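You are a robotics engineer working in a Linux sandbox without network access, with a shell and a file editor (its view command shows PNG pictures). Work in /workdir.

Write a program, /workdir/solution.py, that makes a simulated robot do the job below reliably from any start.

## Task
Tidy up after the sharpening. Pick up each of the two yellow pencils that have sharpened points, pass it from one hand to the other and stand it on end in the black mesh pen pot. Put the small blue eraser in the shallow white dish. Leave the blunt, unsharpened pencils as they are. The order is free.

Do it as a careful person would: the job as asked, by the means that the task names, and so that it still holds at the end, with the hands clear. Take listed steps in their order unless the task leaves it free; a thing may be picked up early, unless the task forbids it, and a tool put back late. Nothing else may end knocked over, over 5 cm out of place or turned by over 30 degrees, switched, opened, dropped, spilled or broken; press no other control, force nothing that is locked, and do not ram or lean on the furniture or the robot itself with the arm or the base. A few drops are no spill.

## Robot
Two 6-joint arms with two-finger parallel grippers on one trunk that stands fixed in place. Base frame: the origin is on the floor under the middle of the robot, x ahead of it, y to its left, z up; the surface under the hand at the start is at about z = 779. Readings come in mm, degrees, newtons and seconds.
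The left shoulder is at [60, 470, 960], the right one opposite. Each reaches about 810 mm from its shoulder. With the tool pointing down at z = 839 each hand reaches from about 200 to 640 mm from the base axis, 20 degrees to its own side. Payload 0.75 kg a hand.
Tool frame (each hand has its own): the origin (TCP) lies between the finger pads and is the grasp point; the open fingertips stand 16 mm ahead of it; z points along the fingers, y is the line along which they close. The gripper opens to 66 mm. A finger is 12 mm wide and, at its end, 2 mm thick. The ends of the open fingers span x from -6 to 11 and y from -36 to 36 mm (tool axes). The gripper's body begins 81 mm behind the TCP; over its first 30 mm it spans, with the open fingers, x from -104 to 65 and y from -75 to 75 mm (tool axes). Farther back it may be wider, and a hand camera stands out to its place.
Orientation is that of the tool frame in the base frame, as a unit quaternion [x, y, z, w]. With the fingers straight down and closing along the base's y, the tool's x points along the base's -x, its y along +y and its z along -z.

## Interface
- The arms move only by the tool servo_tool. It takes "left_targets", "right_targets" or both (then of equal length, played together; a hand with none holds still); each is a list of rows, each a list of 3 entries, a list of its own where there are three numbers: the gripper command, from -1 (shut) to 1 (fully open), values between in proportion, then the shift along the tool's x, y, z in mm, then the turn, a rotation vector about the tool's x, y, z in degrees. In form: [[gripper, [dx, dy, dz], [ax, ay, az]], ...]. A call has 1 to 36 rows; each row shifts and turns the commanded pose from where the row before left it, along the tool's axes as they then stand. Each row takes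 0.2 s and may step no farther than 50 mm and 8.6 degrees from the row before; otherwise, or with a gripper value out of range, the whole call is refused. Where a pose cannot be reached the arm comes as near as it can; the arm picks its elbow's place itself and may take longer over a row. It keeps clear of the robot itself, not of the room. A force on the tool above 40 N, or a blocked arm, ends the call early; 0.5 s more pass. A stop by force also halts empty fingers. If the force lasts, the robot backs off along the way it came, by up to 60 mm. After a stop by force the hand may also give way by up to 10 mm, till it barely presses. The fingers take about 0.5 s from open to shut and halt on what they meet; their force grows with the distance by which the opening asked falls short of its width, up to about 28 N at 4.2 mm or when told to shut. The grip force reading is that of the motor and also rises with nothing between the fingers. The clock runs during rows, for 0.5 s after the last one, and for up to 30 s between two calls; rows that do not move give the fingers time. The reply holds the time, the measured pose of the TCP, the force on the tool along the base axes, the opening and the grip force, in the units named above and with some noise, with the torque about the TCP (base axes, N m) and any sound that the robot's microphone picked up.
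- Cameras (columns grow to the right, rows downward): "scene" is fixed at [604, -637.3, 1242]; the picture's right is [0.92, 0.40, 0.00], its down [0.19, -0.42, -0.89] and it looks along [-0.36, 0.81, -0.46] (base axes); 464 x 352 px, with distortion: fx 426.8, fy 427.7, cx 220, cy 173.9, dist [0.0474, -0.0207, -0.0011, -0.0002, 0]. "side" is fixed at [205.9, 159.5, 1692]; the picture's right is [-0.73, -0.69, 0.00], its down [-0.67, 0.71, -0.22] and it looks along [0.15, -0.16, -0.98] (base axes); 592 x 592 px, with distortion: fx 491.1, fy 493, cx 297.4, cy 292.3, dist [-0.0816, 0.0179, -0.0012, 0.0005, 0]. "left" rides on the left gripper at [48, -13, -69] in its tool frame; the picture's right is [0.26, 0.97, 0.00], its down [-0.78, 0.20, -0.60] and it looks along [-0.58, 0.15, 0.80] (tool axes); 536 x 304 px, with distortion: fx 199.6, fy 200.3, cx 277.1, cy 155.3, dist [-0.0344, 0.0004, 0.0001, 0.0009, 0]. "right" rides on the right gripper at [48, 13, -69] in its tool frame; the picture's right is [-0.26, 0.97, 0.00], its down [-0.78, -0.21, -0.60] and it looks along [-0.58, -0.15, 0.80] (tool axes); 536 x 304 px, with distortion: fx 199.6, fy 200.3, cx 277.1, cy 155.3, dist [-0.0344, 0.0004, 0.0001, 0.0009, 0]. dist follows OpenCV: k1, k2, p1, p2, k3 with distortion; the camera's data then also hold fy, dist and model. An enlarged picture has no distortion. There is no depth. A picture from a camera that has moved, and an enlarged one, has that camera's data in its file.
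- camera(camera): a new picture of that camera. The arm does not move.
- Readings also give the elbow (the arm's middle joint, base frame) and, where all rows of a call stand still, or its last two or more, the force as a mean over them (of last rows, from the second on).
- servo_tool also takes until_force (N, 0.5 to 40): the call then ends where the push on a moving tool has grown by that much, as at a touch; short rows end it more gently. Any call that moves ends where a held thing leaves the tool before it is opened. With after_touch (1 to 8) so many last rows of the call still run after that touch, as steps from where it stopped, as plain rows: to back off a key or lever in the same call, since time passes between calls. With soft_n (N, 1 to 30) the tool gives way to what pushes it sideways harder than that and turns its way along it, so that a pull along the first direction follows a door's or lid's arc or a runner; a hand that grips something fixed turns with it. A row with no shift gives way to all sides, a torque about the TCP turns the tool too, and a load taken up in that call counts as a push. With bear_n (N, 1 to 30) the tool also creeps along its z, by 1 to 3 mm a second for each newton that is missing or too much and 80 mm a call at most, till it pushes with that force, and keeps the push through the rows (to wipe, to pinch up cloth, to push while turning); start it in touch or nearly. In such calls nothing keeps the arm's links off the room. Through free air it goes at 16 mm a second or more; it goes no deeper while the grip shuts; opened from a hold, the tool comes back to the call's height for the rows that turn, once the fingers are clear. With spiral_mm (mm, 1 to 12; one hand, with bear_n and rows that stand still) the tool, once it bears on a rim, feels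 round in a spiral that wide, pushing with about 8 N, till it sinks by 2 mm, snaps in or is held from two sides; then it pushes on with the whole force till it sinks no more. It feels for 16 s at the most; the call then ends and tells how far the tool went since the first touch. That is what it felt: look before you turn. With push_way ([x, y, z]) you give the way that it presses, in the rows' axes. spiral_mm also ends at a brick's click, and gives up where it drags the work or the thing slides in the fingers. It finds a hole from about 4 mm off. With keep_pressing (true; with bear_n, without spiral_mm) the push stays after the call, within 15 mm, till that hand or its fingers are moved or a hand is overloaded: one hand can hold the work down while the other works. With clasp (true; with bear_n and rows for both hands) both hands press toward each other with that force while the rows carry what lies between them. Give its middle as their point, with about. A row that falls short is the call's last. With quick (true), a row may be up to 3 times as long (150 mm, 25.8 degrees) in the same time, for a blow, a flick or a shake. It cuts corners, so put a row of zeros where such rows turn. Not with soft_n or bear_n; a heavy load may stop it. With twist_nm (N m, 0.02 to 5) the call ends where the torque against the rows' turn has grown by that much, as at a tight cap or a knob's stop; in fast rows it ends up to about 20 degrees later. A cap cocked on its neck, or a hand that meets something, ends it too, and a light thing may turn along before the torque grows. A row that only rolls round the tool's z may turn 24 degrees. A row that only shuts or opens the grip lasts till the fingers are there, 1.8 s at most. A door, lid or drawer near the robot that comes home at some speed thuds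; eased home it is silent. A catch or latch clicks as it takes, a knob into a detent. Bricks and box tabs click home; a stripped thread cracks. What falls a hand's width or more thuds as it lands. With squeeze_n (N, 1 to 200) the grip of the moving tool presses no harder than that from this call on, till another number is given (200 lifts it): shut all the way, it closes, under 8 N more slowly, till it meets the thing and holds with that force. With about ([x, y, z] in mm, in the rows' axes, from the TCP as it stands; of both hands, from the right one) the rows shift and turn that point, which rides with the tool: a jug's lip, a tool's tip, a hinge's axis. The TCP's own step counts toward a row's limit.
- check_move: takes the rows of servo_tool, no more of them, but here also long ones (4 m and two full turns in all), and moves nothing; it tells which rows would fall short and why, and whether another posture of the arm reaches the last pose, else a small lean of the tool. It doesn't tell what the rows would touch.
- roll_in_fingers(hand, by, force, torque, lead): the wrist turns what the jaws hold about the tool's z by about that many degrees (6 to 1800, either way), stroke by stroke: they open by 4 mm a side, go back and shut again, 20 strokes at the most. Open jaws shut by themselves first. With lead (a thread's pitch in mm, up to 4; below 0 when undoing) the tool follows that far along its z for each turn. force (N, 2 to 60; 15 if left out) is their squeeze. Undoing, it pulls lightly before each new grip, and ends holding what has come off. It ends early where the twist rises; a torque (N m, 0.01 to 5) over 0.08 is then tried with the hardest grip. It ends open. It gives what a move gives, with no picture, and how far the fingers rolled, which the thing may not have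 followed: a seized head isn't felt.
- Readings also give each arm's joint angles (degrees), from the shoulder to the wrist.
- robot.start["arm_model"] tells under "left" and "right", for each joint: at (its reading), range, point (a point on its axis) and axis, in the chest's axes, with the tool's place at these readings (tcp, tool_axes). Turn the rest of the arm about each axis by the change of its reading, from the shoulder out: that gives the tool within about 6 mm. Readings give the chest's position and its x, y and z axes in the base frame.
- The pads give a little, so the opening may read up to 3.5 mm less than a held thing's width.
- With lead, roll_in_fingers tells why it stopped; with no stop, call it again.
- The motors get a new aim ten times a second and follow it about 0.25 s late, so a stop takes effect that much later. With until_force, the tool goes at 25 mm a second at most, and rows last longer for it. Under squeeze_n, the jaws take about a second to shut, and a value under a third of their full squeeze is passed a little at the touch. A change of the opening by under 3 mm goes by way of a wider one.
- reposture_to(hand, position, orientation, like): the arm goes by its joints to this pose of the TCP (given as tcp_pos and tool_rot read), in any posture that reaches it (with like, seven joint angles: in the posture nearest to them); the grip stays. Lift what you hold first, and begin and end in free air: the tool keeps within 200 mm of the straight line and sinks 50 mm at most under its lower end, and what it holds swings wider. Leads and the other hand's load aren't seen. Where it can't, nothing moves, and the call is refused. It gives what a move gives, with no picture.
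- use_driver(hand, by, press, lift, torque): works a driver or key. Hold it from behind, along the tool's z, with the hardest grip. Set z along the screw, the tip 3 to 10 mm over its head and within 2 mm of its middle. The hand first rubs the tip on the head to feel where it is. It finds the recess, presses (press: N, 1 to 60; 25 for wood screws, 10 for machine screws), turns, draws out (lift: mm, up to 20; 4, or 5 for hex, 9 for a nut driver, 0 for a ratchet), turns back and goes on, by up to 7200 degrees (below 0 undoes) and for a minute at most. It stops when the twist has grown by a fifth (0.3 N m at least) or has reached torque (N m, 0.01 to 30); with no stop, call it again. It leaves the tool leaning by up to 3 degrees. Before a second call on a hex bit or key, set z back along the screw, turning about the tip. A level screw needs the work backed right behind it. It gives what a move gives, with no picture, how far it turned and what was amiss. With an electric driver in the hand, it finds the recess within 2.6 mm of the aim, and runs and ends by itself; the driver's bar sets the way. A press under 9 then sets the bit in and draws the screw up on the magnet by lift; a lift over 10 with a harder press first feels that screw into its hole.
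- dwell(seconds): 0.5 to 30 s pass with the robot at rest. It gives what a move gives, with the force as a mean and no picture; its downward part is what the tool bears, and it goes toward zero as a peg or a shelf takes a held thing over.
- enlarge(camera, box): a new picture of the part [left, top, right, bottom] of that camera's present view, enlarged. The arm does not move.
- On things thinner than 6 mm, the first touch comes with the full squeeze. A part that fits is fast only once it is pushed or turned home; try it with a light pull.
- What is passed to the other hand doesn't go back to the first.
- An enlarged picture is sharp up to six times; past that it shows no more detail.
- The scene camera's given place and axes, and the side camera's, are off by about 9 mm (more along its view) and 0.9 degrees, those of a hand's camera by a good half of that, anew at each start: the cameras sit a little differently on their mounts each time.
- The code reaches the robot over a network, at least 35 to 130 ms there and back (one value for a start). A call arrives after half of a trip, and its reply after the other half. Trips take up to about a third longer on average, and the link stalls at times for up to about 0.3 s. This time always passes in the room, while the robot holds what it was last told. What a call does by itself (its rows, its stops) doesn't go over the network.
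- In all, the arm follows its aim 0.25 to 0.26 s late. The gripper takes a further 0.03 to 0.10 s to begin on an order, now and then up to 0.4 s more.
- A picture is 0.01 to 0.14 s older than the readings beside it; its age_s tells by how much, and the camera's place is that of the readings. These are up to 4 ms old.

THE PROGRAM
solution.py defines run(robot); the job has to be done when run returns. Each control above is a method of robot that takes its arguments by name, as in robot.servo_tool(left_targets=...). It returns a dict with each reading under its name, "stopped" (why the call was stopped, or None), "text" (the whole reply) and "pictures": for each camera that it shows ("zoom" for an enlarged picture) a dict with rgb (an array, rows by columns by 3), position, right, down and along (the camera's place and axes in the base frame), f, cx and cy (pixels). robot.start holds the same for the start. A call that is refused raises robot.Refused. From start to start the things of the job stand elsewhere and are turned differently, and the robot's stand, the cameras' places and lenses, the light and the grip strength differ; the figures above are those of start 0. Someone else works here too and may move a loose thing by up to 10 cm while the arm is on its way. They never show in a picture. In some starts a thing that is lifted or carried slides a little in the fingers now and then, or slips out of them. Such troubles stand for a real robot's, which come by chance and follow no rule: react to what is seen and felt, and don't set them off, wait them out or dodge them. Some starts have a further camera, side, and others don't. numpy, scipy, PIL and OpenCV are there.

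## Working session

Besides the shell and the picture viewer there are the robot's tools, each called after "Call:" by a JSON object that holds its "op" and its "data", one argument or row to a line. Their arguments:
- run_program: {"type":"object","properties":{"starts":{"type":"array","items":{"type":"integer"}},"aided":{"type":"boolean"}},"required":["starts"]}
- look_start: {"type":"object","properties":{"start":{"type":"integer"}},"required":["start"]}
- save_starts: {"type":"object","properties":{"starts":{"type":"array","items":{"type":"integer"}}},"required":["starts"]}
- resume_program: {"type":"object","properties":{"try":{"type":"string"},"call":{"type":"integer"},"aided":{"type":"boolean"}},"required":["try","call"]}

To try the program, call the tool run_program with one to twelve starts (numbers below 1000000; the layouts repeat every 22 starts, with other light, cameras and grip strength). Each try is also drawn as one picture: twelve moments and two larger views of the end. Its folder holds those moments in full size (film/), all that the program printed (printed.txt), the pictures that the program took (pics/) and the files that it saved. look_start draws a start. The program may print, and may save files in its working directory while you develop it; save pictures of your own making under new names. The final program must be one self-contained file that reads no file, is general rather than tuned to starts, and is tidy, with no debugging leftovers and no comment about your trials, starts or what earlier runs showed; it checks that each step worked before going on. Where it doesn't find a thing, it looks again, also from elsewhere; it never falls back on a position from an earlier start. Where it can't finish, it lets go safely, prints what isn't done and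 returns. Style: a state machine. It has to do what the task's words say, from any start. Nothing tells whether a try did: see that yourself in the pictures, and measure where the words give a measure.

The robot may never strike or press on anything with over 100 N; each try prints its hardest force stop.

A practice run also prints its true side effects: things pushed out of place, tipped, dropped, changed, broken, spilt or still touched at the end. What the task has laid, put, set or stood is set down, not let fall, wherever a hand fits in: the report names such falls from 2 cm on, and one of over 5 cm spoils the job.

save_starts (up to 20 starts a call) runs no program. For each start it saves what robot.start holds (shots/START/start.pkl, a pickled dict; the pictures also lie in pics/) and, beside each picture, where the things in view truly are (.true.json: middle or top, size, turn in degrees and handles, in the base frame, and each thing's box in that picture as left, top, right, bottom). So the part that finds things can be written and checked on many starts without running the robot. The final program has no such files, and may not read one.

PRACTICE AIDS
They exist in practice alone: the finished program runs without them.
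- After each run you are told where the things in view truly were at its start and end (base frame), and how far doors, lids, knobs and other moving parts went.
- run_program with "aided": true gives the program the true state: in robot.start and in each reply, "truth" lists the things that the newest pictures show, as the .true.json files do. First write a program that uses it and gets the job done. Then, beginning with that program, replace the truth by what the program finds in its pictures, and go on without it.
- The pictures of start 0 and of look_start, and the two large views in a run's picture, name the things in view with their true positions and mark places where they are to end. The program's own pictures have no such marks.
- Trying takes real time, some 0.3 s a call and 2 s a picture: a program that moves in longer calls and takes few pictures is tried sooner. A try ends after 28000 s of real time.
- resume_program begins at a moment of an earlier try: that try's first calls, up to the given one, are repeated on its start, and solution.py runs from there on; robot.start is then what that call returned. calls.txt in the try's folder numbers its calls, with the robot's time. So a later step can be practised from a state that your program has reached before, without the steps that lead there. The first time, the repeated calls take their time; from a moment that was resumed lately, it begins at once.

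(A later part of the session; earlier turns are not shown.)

View /workdir/runs/028_start113/film.png

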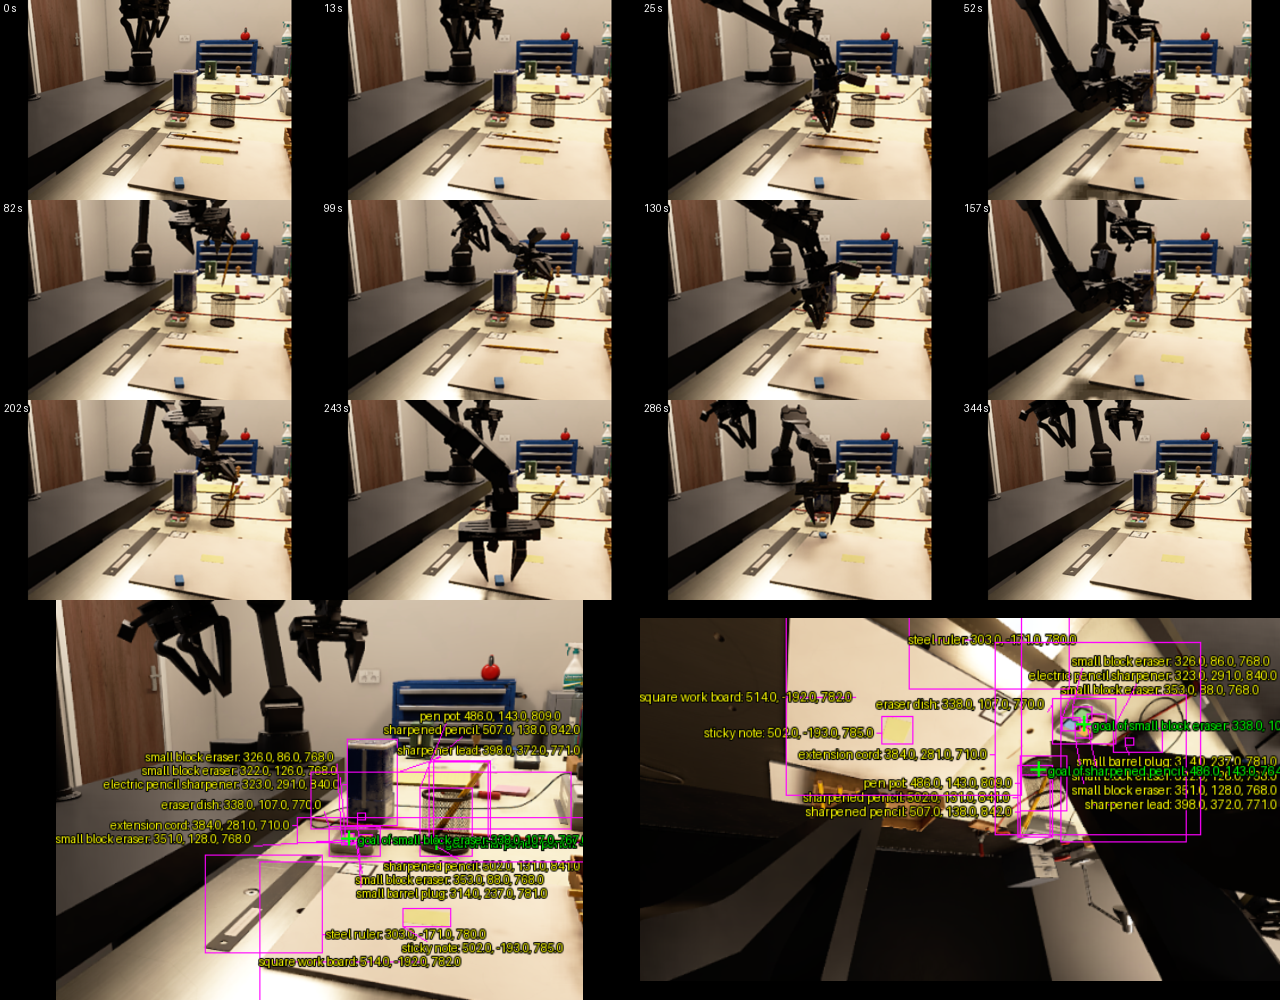

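Call:
{"op": "run_program", "data": {
  "starts": [124,125,126,127,128,129,130,131,132,133]
}}

```text
start 124: the program ran to its end; ended at 333 s after 232 calls; force stops 0; side effects: none; picture: runs/029_start124/film.png
truly, at the start (base frame, mm): sharpened pencil middle [460.0, -80.0, 789.0], turned 180.0 degrees; pen pot top [592.0, 72.0, 764.0], turned 56.0 degrees; sharpened pencil middle [459.0, -155.0, 789.0], turned -174.0 degrees; small block eraser middle [549.0, -211.0, 789.0], turned -32.0 degrees; eraser dish middle [341.0, 63.0, 770.0], turned -102.0 degrees; small block eraser middle [331.0, 85.0, 768.0], turned -90.0 degrees; small block eraser middle [359.0, 80.0, 768.0], turned -108.0 degrees; small block eraser middle [323.0, 46.0, 768.0], turned -99.0 degrees; electric pencil sharpener middle [323.0, 291.0, 840.0], turned -96.0 degrees; shavings bin middle [310.0, 303.0, 859.0], turned -96.0 degrees; small barrel plug middle [314.0, 237.0, 781.0], turned -6.0 degrees; steel ruler middle [303.0, -171.0, 780.0], turned -90.0 degrees; pen pot middle [592.0, 72.0, 809.0], turned 56.0 degrees; sticky note middle [500.0, -202.0, 785.0], turned -84.0 degrees; square work board middle [511.0, -201.0, 782.0], turned -89.0 degrees; extension cord middle [384.0, 281.0, 710.0]
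truly, at the end (base frame, mm): sharpened pencil middle [610.0, 63.0, 842.0], turned 142.0 degrees; pen pot top [592.0, 72.0, 764.0], turned 56.0 degrees; sharpened pencil middle [603.0, 54.0, 842.0], turned 144.0 degrees; small block eraser middle [350.0, 40.0, 768.0], turned -103.0 degrees; eraser dish middle [342.0, 61.0, 770.0], turned -101.0 degrees; shavings bin middle [310.0, 303.0, 859.0], turned -96.0 degrees; electric pencil sharpener middle [323.0, 291.0, 840.0], turned -96.0 degrees; small barrel plug middle [314.0, 237.0, 781.0], turned -6.0 degrees; steel ruler middle [303.0, -171.0, 780.0], turned -90.0 degrees; small block eraser middle [332.0, 84.0, 768.0], turned -89.0 degrees; sharpener lead middle [398.0, 372.0, 771.0]; small block eraser middle [360.0, 78.0, 768.0], turned -107.0 degrees; small block eraser middle [324.0, 45.0, 768.0], turned -98.0 degrees; sticky note middle [501.0, -201.0, 785.0], turned -84.0 degrees; extension cord middle [384.0, 281.0, 710.0]; square work board middle [512.0, -200.0, 782.0], turned -90.0 degrees

start 125: the program ran to its end; ended at 351 s after 232 calls; force stops 0; side effects: none; picture: runs/029_start125/film.png
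truly, at the start (base frame, mm): sharpened pencil middle [510.0, -30.0, 789.0], turned 180.0 degrees; pen pot top [512.0, 98.0, 764.0], turned -107.0 degrees; sharpened pencil middle [509.0, -105.0, 789.0], turned -174.0 degrees; small block eraser middle [563.0, -258.0, 789.0], turned -63.0 degrees; eraser dish middle [377.0, 159.0, 770.0], turned -10.0 degrees; small block eraser middle [355.0, 148.0, 768.0], turned 2.0 degrees; small block eraser middle [394.0, 141.0, 768.0], turned -7.0 degrees; small block eraser middle [360.0, 177.0, 768.0], turned -16.0 degrees; pen pot middle [512.0, 98.0, 809.0], turned -107.0 degrees; steel ruler middle [353.0, -121.0, 780.0], turned -90.0 degrees; small barrel plug middle [364.0, 287.0, 781.0], turned -6.0 degrees; electric pencil sharpener middle [373.0, 341.0, 840.0], turned -96.0 degrees; shavings bin middle [360.0, 353.0, 859.0], turned -96.0 degrees; extension cord middle [434.0, 331.0, 710.0]; sticky note middle [550.0, -152.0, 785.0], turned -84.0 degrees; square work board middle [562.0, -151.0, 782.0], turned -89.0 degrees
truly, at the end (base frame, mm): sharpened pencil middle [524.0, 83.0, 841.0], turned 133.0 degrees; pen pot top [512.0, 98.0, 764.0], turned -107.0 degrees; sharpened pencil middle [530.0, 88.0, 842.0], turned 132.0 degrees; small block eraser middle [407.0, 165.0, 768.0], turned -11.0 degrees; eraser dish middle [378.0, 158.0, 770.0], turned -11.0 degrees; shavings bin middle [360.0, 353.0, 859.0], turned -96.0 degrees; electric pencil sharpener middle [373.0, 341.0, 840.0], turned -96.0 degrees; small barrel plug middle [364.0, 287.0, 781.0], turned -6.0 degrees; small block eraser middle [361.0, 175.0, 768.0], turned -17.0 degrees; steel ruler middle [353.0, -121.0, 780.0], turned -90.0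 degrees; small block eraser middle [356.0, 147.0, 768.0], turned 1.0 degrees; small block eraser middle [395.0, 139.0, 768.0], turned -8.0 degrees; pen pot middle [512.0, 98.0, 809.0], turned -107.0 degrees; sharpener lead middle [448.0, 422.0, 771.0]; extension cord middle [434.0, 331.0, 710.0]; sticky note middle [554.0, -150.0, 785.0], turned -83.0 degrees

start 126: the program ran to its end; ended at 394 s after 270 calls; force stops 0; side effects: none; picture: runs/029_start126/film.png
truly, at the start (base frame, mm): sharpened pencil middle [460.0, -30.0, 789.0], turned 180.0 degrees; pen pot top [533.0, 70.0, 764.0], turned 1.0 degrees; sharpened pencil middle [459.0, -105.0, 789.0], turned -174.0 degrees; small block eraser middle [403.0, -290.0, 789.0], turned 52.0 degrees; eraser dish middle [379.0, 123.0, 770.0], turned -15.0 degrees; steel ruler middle [303.0, -121.0, 780.0], turned -90.0 degrees; sticky note middle [500.0, -152.0, 785.0], turned -84.0 degrees; square work board middle [511.0, -151.0, 782.0], turned -89.0 degrees; small block eraser middle [356.0, 114.0, 768.0], turned -3.0 degrees; small block eraser middle [364.0, 142.0, 768.0], turned -21.0 degrees; small block eraser middle [395.0, 104.0, 768.0], turned -12.0 degrees; electric pencil sharpener middle [323.0, 341.0, 840.0], turned -96.0 degrees; shavings bin middle [310.0, 353.0, 859.0], turned -96.0 degrees; small barrel plug middle [314.0, 287.0, 781.0], turned -6.0 degrees; pen pot middle [533.0, 70.0, 809.0], turned 1.0 degrees; thick black cable middle [283.0, -531.0, 753.0]
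truly, at the end (base frame, mm): sharpened pencil middle [547.0, 56.0, 842.0], turned 131.0 degrees; pen pot top [533.0, 70.0, 764.0], turned 1.0 degrees; sharpened pencil middle [553.0, 61.0, 842.0], turned 131.0 degrees; small block eraser middle [404.0, 126.0, 768.0], turned -15.0 degrees; eraser dish middle [380.0, 122.0, 770.0], turned -15.0 degrees; shavings bin middle [310.0, 353.0, 859.0], turned -96.0 degrees; electric pencil sharpener middle [323.0, 341.0, 840.0], turned -96.0 degrees; small barrel plug middle [314.0, 287.0, 781.0], turned -6.0 degrees; steel ruler middle [303.0, -121.0, 780.0], turned -90.0 degrees; small block eraser middle [365.0, 140.0, 768.0], turned -22.0 degrees; small block eraser middle [357.0, 112.0, 768.0], turned -3.0 degrees; small block eraser middle [394.0, 99.0, 768.0], turned -13.0 degrees; sharpener lead middle [398.0, 422.0, 771.0]; sticky note middle [501.0, -150.0, 785.0], turned -85.0 degrees; extension cord middle [384.0, 331.0, 710.0]; square work board middle [513.0, -149.0, 782.0], turned -90.0 degrees

start 127: the program ran to its end; ended at 352 s after 235 calls; force stops 0; side effects: none; picture: runs/029_start127/film.png
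truly, at the start (base frame, mm): sharpened pencil middle [510.0, -30.0, 789.0], turned 180.0 degrees; pen pot top [587.0, 180.0, 764.0], turned -177.0 degrees; sharpened pencil middle [509.0, -105.0, 789.0], turned -174.0 degrees; small block eraser middle [541.0, -196.0, 789.0], turned -20.0 degrees; eraser dish middle [449.0, 161.0, 770.0], turned -19.0 degrees; small block eraser middle [425.0, 154.0, 768.0], turned -7.0 degrees; small block eraser middle [435.0, 181.0, 768.0], turned -25.0 degrees; electric pencil sharpener middle [373.0, 341.0, 840.0], turned -96.0 degrees; small barrel plug middle [364.0, 287.0, 781.0], turned -6.0 degrees; steel ruler middle [353.0, -121.0, 780.0], turned -90.0 degrees; shavings bin middle [360.0, 353.0, 859.0], turned -96.0 degrees; small block eraser middle [463.0, 141.0, 768.0], turned -16.0 degrees; pen pot middle [587.0, 180.0, 809.0], turned -177.0 degrees; sticky note middle [550.0, -152.0, 785.0], turned -84.0 degrees; square work board middle [561.0, -151.0, 782.0], turned -89.0 degrees; extension cord middle [434.0, 331.0, 710.0]
truly, at the end (base frame, mm): sharpened pencil middle [606.0, 176.0, 841.0], turned 158.0 degrees; pen pot top [587.0, 180.0, 764.0], turned -177.0 degrees; sharpened pencil middle [603.0, 166.0, 842.0], turned 161.0 degrees; small block eraser middle [472.0, 166.0, 768.0], turned -18.0 degrees; eraser dish middle [450.0, 161.0, 770.0], turned -19.0 degrees; shavings bin middle [360.0, 353.0, 859.0], turned -96.0 degrees; electric pencil sharpener middle [373.0, 341.0, 840.0], turned -96.0 degrees; small barrel plug middle [364.0, 287.0, 781.0], turned -6.0 degrees; steel ruler middle [353.0, -121.0, 780.0], turned -90.0 degrees; small block eraser middle [435.0, 181.0, 768.0], turned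 -25.0 degrees; small block eraser middle [426.0, 153.0, 768.0], turned -7.0 degrees; small block eraser middle [464.0, 140.0, 768.0], turned -16.0 degrees; sharpener lead middle [448.0, 422.0, 771.0]; extension cord middle [434.0, 331.0, 710.0]; sticky note middle [551.0, -152.0, 785.0], turned -84.0 degrees; pen pot middle [587.0, 180.0, 809.0], turned -177.0 degrees

start 128: the program ran to its end; ended at 328 s after 233 calls; force stops 0; side effects: none; picture: runs/029_start128/film.png
truly, at the start (base frame, mm): sharpened pencil middle [460.0, -30.0, 789.0], turned 180.0 degrees; pen pot top [511.0, 65.0, 764.0], turned -83.0 degrees; sharpened pencil middle [459.0, -105.0, 789.0], turned -174.0 degrees; small block eraser middle [424.0, -160.0, 789.0], turned -165.0 degrees; eraser dish middle [365.0, 122.0, 770.0], turned 0.0 degrees; small block eraser middle [345.0, 137.0, 768.0], turned -6.0 degrees; small block eraser middle [345.0, 108.0, 768.0], turned 12.0 degrees; small block eraser middle [385.0, 107.0, 768.0], turned 3.0 degrees; electric pencil sharpener middle [323.0, 341.0, 840.0], turned -96.0 degrees; small barrel plug middle [314.0, 287.0, 781.0], turned -6.0 degrees; pen pot middle [511.0, 65.0, 809.0], turned -83.0 degrees; steel ruler middle [303.0, -121.0, 780.0], turned -90.0 degrees; sticky note middle [500.0, -152.0, 785.0], turned -84.0 degrees; square work board middle [511.0, -151.0, 782.0], turned -89.0 degrees; extension cord middle [384.0, 331.0, 710.0]; sharpener lead middle [398.0, 422.0, 771.0]
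truly, at the end (base frame, mm): sharpened pencil middle [527.0, 53.0, 842.0], turned 146.0 degrees; pen pot top [511.0, 65.0, 764.0], turned -83.0 degrees; sharpened pencil middle [522.0, 47.0, 842.0], turned 146.0 degrees; small block eraser middle [393.0, 137.0, 768.0], turned -178.0 degrees; eraser dish middle [366.0, 123.0, 770.0], turned 0.0 degrees; electric pencil sharpener middle [323.0, 341.0, 840.0], turned -96.0 degrees; small barrel plug middle [314.0, 287.0, 781.0], turned -6.0 degrees; steel ruler middle [303.0, -121.0, 780.0], turned -90.0 degrees; small block eraser middle [347.0, 137.0, 768.0], turned -6.0 degrees; small block eraser middle [346.0, 108.0, 768.0], turned 11.0 degrees; small block eraser middle [386.0, 107.0, 768.0], turned 3.0 degrees; sharpener lead middle [398.0, 422.0, 771.0]; sticky note middle [500.0, -152.0, 785.0], turned -84.0 degrees; extension cord middle [384.0, 331.0, 710.0]; square work board middle [512.0, -151.0, 782.0], turned -89.0 degrees; pen pot middle [511.0, 65.0, 809.0], turned -83.0 degrees

start 129: the program ran to its end; ended at 346 s after 238 calls; force stops 0; side effects: none; picture: runs/029_start129/film.png
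truly, at the start (base frame, mm): sharpened pencil middle [460.0, -30.0, 789.0], turned 180.0 degrees; pen pot top [504.0, 111.0, 764.0], turned 34.0 degrees; sharpened pencil middle [459.0, -105.0, 789.0], turned -174.0 degrees; small block eraser middle [466.0, -273.0, 789.0], turned 94.0 degrees; eraser dish middle [266.0, 145.0, 770.0], turned 151.0 degrees; steel ruler middle [303.0, -121.0, 780.0], turned -90.0 degrees; small block eraser middle [291.0, 148.0, 768.0], turned 163.0 degrees; small block eraser middle [276.0, 123.0, 768.0], turned 145.0 degrees; sticky note middle [500.0, -152.0, 785.0], turned -84.0 degrees; small block eraser middle [256.0, 167.0, 768.0], turned 154.0 degrees; square work board middle [511.0, -151.0, 782.0], turned -89.0 degrees; electric pencil sharpener middle [323.0, 341.0, 840.0], turned -96.0 degrees; shavings bin middle [310.0, 353.0, 859.0], turned -96.0 degrees; small barrel plug middle [314.0, 287.0, 781.0], turned -6.0 degrees; pen pot middle [504.0, 111.0, 809.0], turned 34.0 degrees; extension cord middle [384.0, 331.0, 710.0]
truly, at the end (base frame, mm): sharpened pencil middle [522.0, 102.0, 842.0], turned 148.0 degrees; pen pot top [504.0, 111.0, 764.0], turned 34.0 degrees; sharpened pencil middle [516.0, 95.0, 842.0], turned 145.0 degrees; small block eraser middle [244.0, 142.0, 768.0], turned -30.0 degrees; eraser dish middle [267.0, 144.0, 770.0], turned 151.0 degrees; shavings bin middle [310.0, 353.0, 859.0], turned -96.0 degrees; electric pencil sharpener middle [323.0, 341.0, 840.0], turned -96.0 degrees; small barrel plug middle [314.0, 287.0, 781.0], turned -6.0 degrees; small block eraser middle [256.0, 166.0, 768.0], turned 153.0 degrees; small block eraser middle [291.0, 146.0, 768.0], turned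 163.0 degrees; steel ruler middle [303.0, -121.0, 780.0], turned -90.0 degrees; small block eraser middle [277.0, 121.0, 768.0], turned 145.0 degrees; sharpener lead middle [398.0, 422.0, 771.0]; sticky note middle [500.0, -152.0, 785.0], turned -84.0 degrees; pen pot middle [504.0, 111.0, 809.0], turned 34.0 degrees; extension cord middle [384.0, 331.0, 710.0]

start 130: the program ran to its end; ended at 318 s after 220 calls; force stops 0; side effects: none; picture: runs/029_start130/film.png
truly, at the start (base frame, mm): sharpened pencil middle [460.0, -30.0, 789.0], turned 180.0 degrees; pen pot top [465.0, 166.0, 764.0], turned -49.0 degrees; sharpened pencil middle [459.0, -105.0, 789.0], turned -174.0 degrees; small block eraser middle [401.0, -162.0, 789.0], turned -170.0 degrees; eraser dish middle [291.0, 161.0, 770.0], turned 99.0 degrees; steel ruler middle [303.0, -121.0, 780.0], turned -90.0 degrees; sticky note middle [500.0, -152.0, 785.0], turned -84.0 degrees; square work board middle [511.0, -151.0, 782.0], turned -89.0 degrees; small block eraser middle [280.0, 139.0, 768.0], turned 93.0 degrees; small block eraser middle [309.0, 144.0, 768.0], turned 111.0 degrees; small block eraser middle [302.0, 183.0, 768.0], turned 102.0 degrees; electric pencil sharpener middle [323.0, 341.0, 840.0], turned -96.0 degrees; shavings bin middle [310.0, 353.0, 859.0], turned -96.0 degrees; small barrel plug middle [314.0, 287.0, 781.0], turned -6.0 degrees; pen pot middle [465.0, 166.0, 809.0], turned -49.0 degrees; unsharpened pencil middle [747.0, -155.0, 820.0], turned -171.0 degrees
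truly, at the end (base frame, mm): sharpened pencil middle [485.0, 162.0, 842.0], turned 154.0 degrees; pen pot top [465.0, 166.0, 764.0], turned -49.0 degrees; sharpened pencil middle [480.0, 155.0, 842.0], turned 155.0 degrees; small block eraser middle [277.0, 173.0, 768.0], turned 97.0 degrees; eraser dish middle [292.0, 160.0, 770.0], turned 100.0 degrees; shavings bin middle [310.0, 353.0, 859.0], turned -96.0 degrees; electric pencil sharpener middle [323.0, 341.0, 840.0], turned -96.0 degrees; small barrel plug middle [314.0, 287.0, 781.0], turned -6.0 degrees; small block eraser middle [303.0, 182.0, 768.0], turned 103.0 degrees; small block eraser middle [281.0, 138.0, 768.0], turned 94.0 degrees; small block eraser middle [309.0, 142.0, 768.0], turned 112.0 degrees; steel ruler middle [303.0, -121.0, 780.0], turned -90.0 degrees; pen pot middle [465.0, 166.0, 809.0], turned -49.0 degrees; sharpener lead middle [398.0, 422.0, 771.0]; extension cord middle [384.0, 331.0, 710.0]; sticky note middle [501.0, -152.0, 785.0], turned -84.0 degrees

start 131: the program ran to its end; ended at 332 s after 231 calls; force stops 0; side effects: none; picture: runs/029_start131/film.png
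truly, at the start (base frame, mm): sharpened pencil middle [510.0, -30.0, 789.0], turned 180.0 degrees; pen pot top [553.0, 174.0, 764.0], turned 113.0 degrees; sharpened pencil middle [509.0, -105.0, 789.0], turned -174.0 degrees; small block eraser middle [500.0, -248.0, 789.0], turned 136.0 degrees; eraser dish middle [363.0, 157.0, 770.0], turned -56.0 degrees; steel ruler middle [353.0, -121.0, 780.0], turned -90.0 degrees; sharpener rotor middle [373.0, 341.0, 874.0], turned to -0.0 degrees (shut 0.0, open 360.0); sticky note middle [550.0, -152.0, 785.0], turned -84.0 degrees; small block eraser middle [340.0, 165.0, 768.0], turned -44.0 degrees; small block eraser middle [362.0, 132.0, 768.0], turned -53.0 degrees; square work board middle [562.0, -151.0, 782.0], turned -89.0 degrees; small block eraser middle [364.0, 182.0, 768.0], turned -62.0 degrees; electric pencil sharpener middle [373.0, 341.0, 840.0], turned -96.0 degrees; shavings bin middle [360.0, 353.0, 859.0], turned -96.0 degrees; small barrel plug middle [364.0, 287.0, 781.0], turned -6.0 degrees; pen pot middle [553.0, 174.0, 809.0], turned 113.0 degrees
truly, at the end (base frame, mm): sharpened pencil middle [571.0, 163.0, 841.0], turned 142.0 degrees; pen pot top [553.0, 174.0, 764.0], turned 113.0 degrees; sharpened pencil middle [565.0, 157.0, 842.0], turned 143.0 degrees; small block eraser middle [388.0, 143.0, 768.0], turned 123.0 degrees; eraser dish middle [364.0, 156.0, 770.0], turned -56.0 degrees; sharpener rotor middle [373.0, 341.0, 874.0], turned to -0.0 degrees (shut 0.0, open 360.0); shavings bin middle [360.0, 353.0, 859.0], turned -96.0 degrees; electric pencil sharpener middle [373.0, 341.0, 840.0], turned -96.0 degrees; small barrel plug middle [364.0, 287.0, 781.0], turned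 -6.0 degrees; small block eraser middle [341.0, 164.0, 768.0], turned -44.0 degrees; small block eraser middle [365.0, 181.0, 768.0], turned -62.0 degrees; steel ruler middle [353.0, -121.0, 780.0], turned -90.0 degrees; small block eraser middle [363.0, 131.0, 768.0], turned -53.0 degrees; sharpener lead middle [448.0, 422.0, 771.0]; pen pot middle [553.0, 174.0, 809.0], turned 113.0 degrees; extension cord middle [434.0, 331.0, 710.0]
truly, parts that move: sharpener rotor turns from 0 (shut) to 360 (open) degrees: -0 at the start, -0 to -0 on the way, -0 at the end

start 132: the program ran to its end; ended at 321 s after 226 calls; force stops 0; side effects: none; picture: runs/029_start132/film.png
truly, at the start (base frame, mm): sharpened pencil middle [460.0, -30.0, 789.0], turned 180.0 degrees; pen pot top [468.0, 184.0, 764.0], turned 6.0 degrees; sharpened pencil middle [459.0, -105.0, 789.0], turned -174.0 degrees; small block eraser middle [487.0, -200.0, 789.0], turned -22.0 degrees; eraser dish middle [266.0, 133.0, 770.0], turned 114.0 degrees; steel ruler middle [303.0, -121.0, 780.0], turned -90.0 degrees; small block eraser middle [261.0, 109.0, 768.0], turned 108.0 degrees; small block eraser middle [287.0, 121.0, 768.0], turned 126.0 degrees; small block eraser middle [271.0, 157.0, 768.0], turned 117.0 degrees; pen pot middle [468.0, 184.0, 809.0], turned 6.0 degrees; electric pencil sharpener middle [323.0, 341.0, 840.0], turned -96.0 degrees; shavings bin middle [310.0, 353.0, 859.0], turned -96.0 degrees; small barrel plug middle [314.0, 287.0, 781.0], turned -6.0 degrees; sticky note middle [500.0, -152.0, 785.0], turned -84.0 degrees; square work board middle [511.0, -151.0, 782.0], turned -89.0 degrees
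truly, at the end (base frame, mm): sharpened pencil middle [486.0, 175.0, 842.0], turned 145.0 degrees; pen pot top [468.0, 184.0, 764.0], turned 7.0 degrees; sharpened pencil middle [479.0, 167.0, 842.0], turned 145.0 degrees; small block eraser middle [245.0, 143.0, 768.0], turned -67.0 degrees; eraser dish middle [265.0, 131.0, 770.0], turned 116.0 degrees; electric pencil sharpener middle [323.0, 341.0, 840.0], turned -96.0 degrees; small barrel plug middle [314.0, 287.0, 781.0], turned -6.0 degrees; small block eraser middle [277.0, 156.0, 768.0], turned 110.0 degrees; steel ruler middle [303.0, -121.0, 780.0], turned -90.0 degrees; small block eraser middle [287.0, 119.0, 768.0], turned 127.0 degrees; small block eraser middle [261.0, 107.0, 768.0], turned 109.0 degrees; pen pot middle [468.0, 184.0, 809.0], turned 7.0 degrees; sharpener lead middle [398.0, 422.0, 771.0]; sticky note middle [502.0, -150.0, 785.0], turned -84.0 degrees; extension cord middle [384.0, 331.0, 710.0]; square work board middle [513.0, -149.0, 782.0], turned -90.0 degrees

start 133: the program ran to its end; ended at 335 s after 224 calls; force stops 0; side effects: none; picture: runs/029_start133/film.png
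truly, at the start (base frame, mm): sharpened pencil middle [510.0, -30.0, 789.0], turned 180.0 degrees; pen pot top [641.0, 85.0, 764.0], turned -130.0 degrees; sharpened pencil middle [509.0, -105.0, 789.0], turned -174.0 degrees; small block eraser middle [495.0, -246.0, 789.0], turned 109.0 degrees; eraser dish middle [371.0, 191.0, 770.0], turned -10.0 degrees; steel ruler middle [353.0, -121.0, 780.0], turned -90.0 degrees; sharpener rotor middle [373.0, 341.0, 874.0], turned to -0.0 degrees (shut 0.0, open 360.0); small block eraser middle [349.0, 180.0, 768.0], turned 2.0 degrees; sticky note middle [550.0, -152.0, 785.0], turned -84.0 degrees; small block eraser middle [354.0, 209.0, 768.0], turned -16.0 degrees; small block eraser middle [388.0, 173.0, 768.0], turned -7.0 degrees; electric pencil sharpener middle [373.0, 341.0, 840.0], turned -96.0 degrees; shavings bin middle [360.0, 353.0, 859.0], turned -96.0 degrees; square work board middle [561.0, -151.0, 782.0], turned -89.0 degrees; small barrel plug middle [364.0, 287.0, 781.0], turned -6.0 degrees; extension cord middle [434.0, 331.0, 710.0]
truly, at the end (base frame, mm): sharpened pencil middle [656.0, 72.0, 841.0], turned 144.0 degrees; pen pot top [641.0, 85.0, 764.0], turned -130.0 degrees; sharpened pencil middle [651.0, 66.0, 843.0], turned 145.0 degrees; small block eraser middle [394.0, 198.0, 768.0], turned -11.0 degrees; eraser dish middle [372.0, 190.0, 770.0], turned -10.0 degrees; sharpener rotor middle [373.0, 341.0, 874.0], turned to -0.0 degrees (shut 0.0, open 360.0); shavings bin middle [360.0, 353.0, 859.0], turned -96.0 degrees; electric pencil sharpener middle [373.0, 341.0, 840.0], turned -96.0 degrees; small barrel plug middle [364.0, 287.0, 781.0], turned -6.0 degrees; small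 block eraser middle [355.0, 208.0, 768.0], turned -16.0 degrees; small block eraser middle [350.0, 179.0, 768.0], turned 2.0 degrees; steel ruler middle [353.0, -121.0, 780.0], turned -90.0 degrees; small block eraser middle [390.0, 172.0, 768.0], turned -7.0 degrees; sharpener lead middle [448.0, 422.0, 771.0]; extension cord middle [434.0, 331.0, 710.0]; sticky note middle [551.0, -152.0, 785.0], turned -84.0 degrees
truly, parts that move: sharpener rotor turns from 0 (shut) to 360 (open) degrees: -0 at the start, -0 to -0 on the way, -0 at the end
```

```bash
cd /workdir && cmp solution.py old/solution_028_final.py && echo same; grep -nE "open\(|truth|pickle|import os|sleep|#dev|note\(|start [0-9]" solution.py | grep -v "is_open" ; grep -nE "^(import|from) " solution.py; cat runs/028_start12[23]/printed.txt; cat runs/028_start1*/printed.txt runs/029_*/printed.txt | sort | uniq -c; ls runs/028_start122/film runs/028_start123/film; python - <<'E'
import cv2,glob,numpy as np
rows=[]
for r in ('028_start122','028_start123'):
    fs=sorted(glob.glob(f'/workdir/runs/{r}/pics/*_right.png'))
    print(r,[f.split('/')[-1][:3] for f in fs])
E
```

```text
same
2:import contextlib
3:import copy
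4:import itertools
5:from collections import namedtuple
6:from enum import Enum, auto
8:import cv2
9:import numpy as np
10:from scipy import ndimage
11:from scipy.spatial.transform import Rotation
PICK_ERASER: the eraser is not where it was
PICK_ERASER: the eraser is not where it was
      2 PICK_ERASER: the eraser is not where it was
runs/028_start122/film:
00_0s.png
01_13s.png
02_30s.png
03_58s.png
04_84s.png
05_108s.png
06_126s.png
07_161s.png
08_204s.png
09_245s.png
10_305s.png
11_363s.png

runs/028_start123/film:
00_0s.png
01_14s.png
02_32s.png
03_55s.png
04_81s.png
05_107s.png
06_145s.png
07_181s.png
08_230s.png
09_278s.png
10_345s.png
11_406s.png
028_start122 ['000', '016', '022', '025', '038', '070', '072', '078', '095', '099', '102', '105', '107', '117', '144', '147', '154', '170', '174', '179', '181', '189', '191', '196', '200', '212']
028_start123 ['000', '018', '021', '026', '040', '054', '086', '089', '092', '095', '099', '118', '121', '125', '127', '129', '140', '169', '172', '175', '177', '182', '200', '203', '208', '211', '219', '221', '224', '230', '240']
```

```bash
cd /workdir && python - <<'E'
import cv2,numpy as np
rows=[]
for r,ks,fs in (('028_start122',['170','174','179','181'],['08_204s','09_245s']),('028_start123',['200','203','208','211'],['08_230s','09_278s'])):
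    ims=[cv2.imread(f'runs/{r}/pics/{k}_right.png')[:,110:450] for k in ks]
    for im,k in zip(ims,ks):
        pass
    rows.append(np.hstack([cv2.putText(np.ascontiguousarray(im),r[-3:]+':'+k,(3,16),0,0.6,(0,200,0),2) for im,k in zip(ims,ks)]))
cv2.imwrite('v/a.png',cv2.resize(np.vstack(rows),None,fx=0.85,fy=0.85,interpolation=cv2.INTER_AREA))
E
```

```text
(no output)
```

View /workdir/v/a.png

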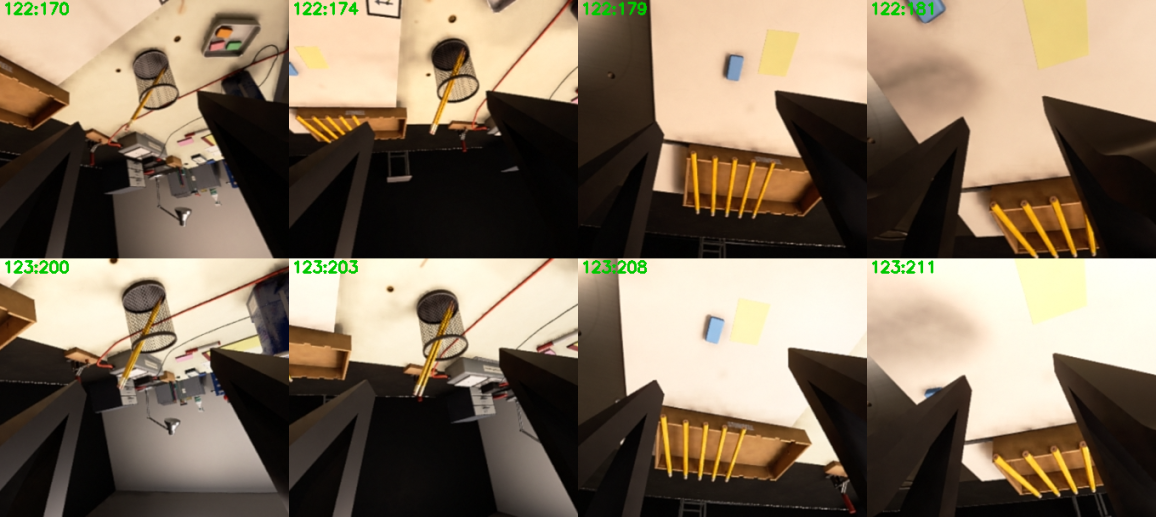

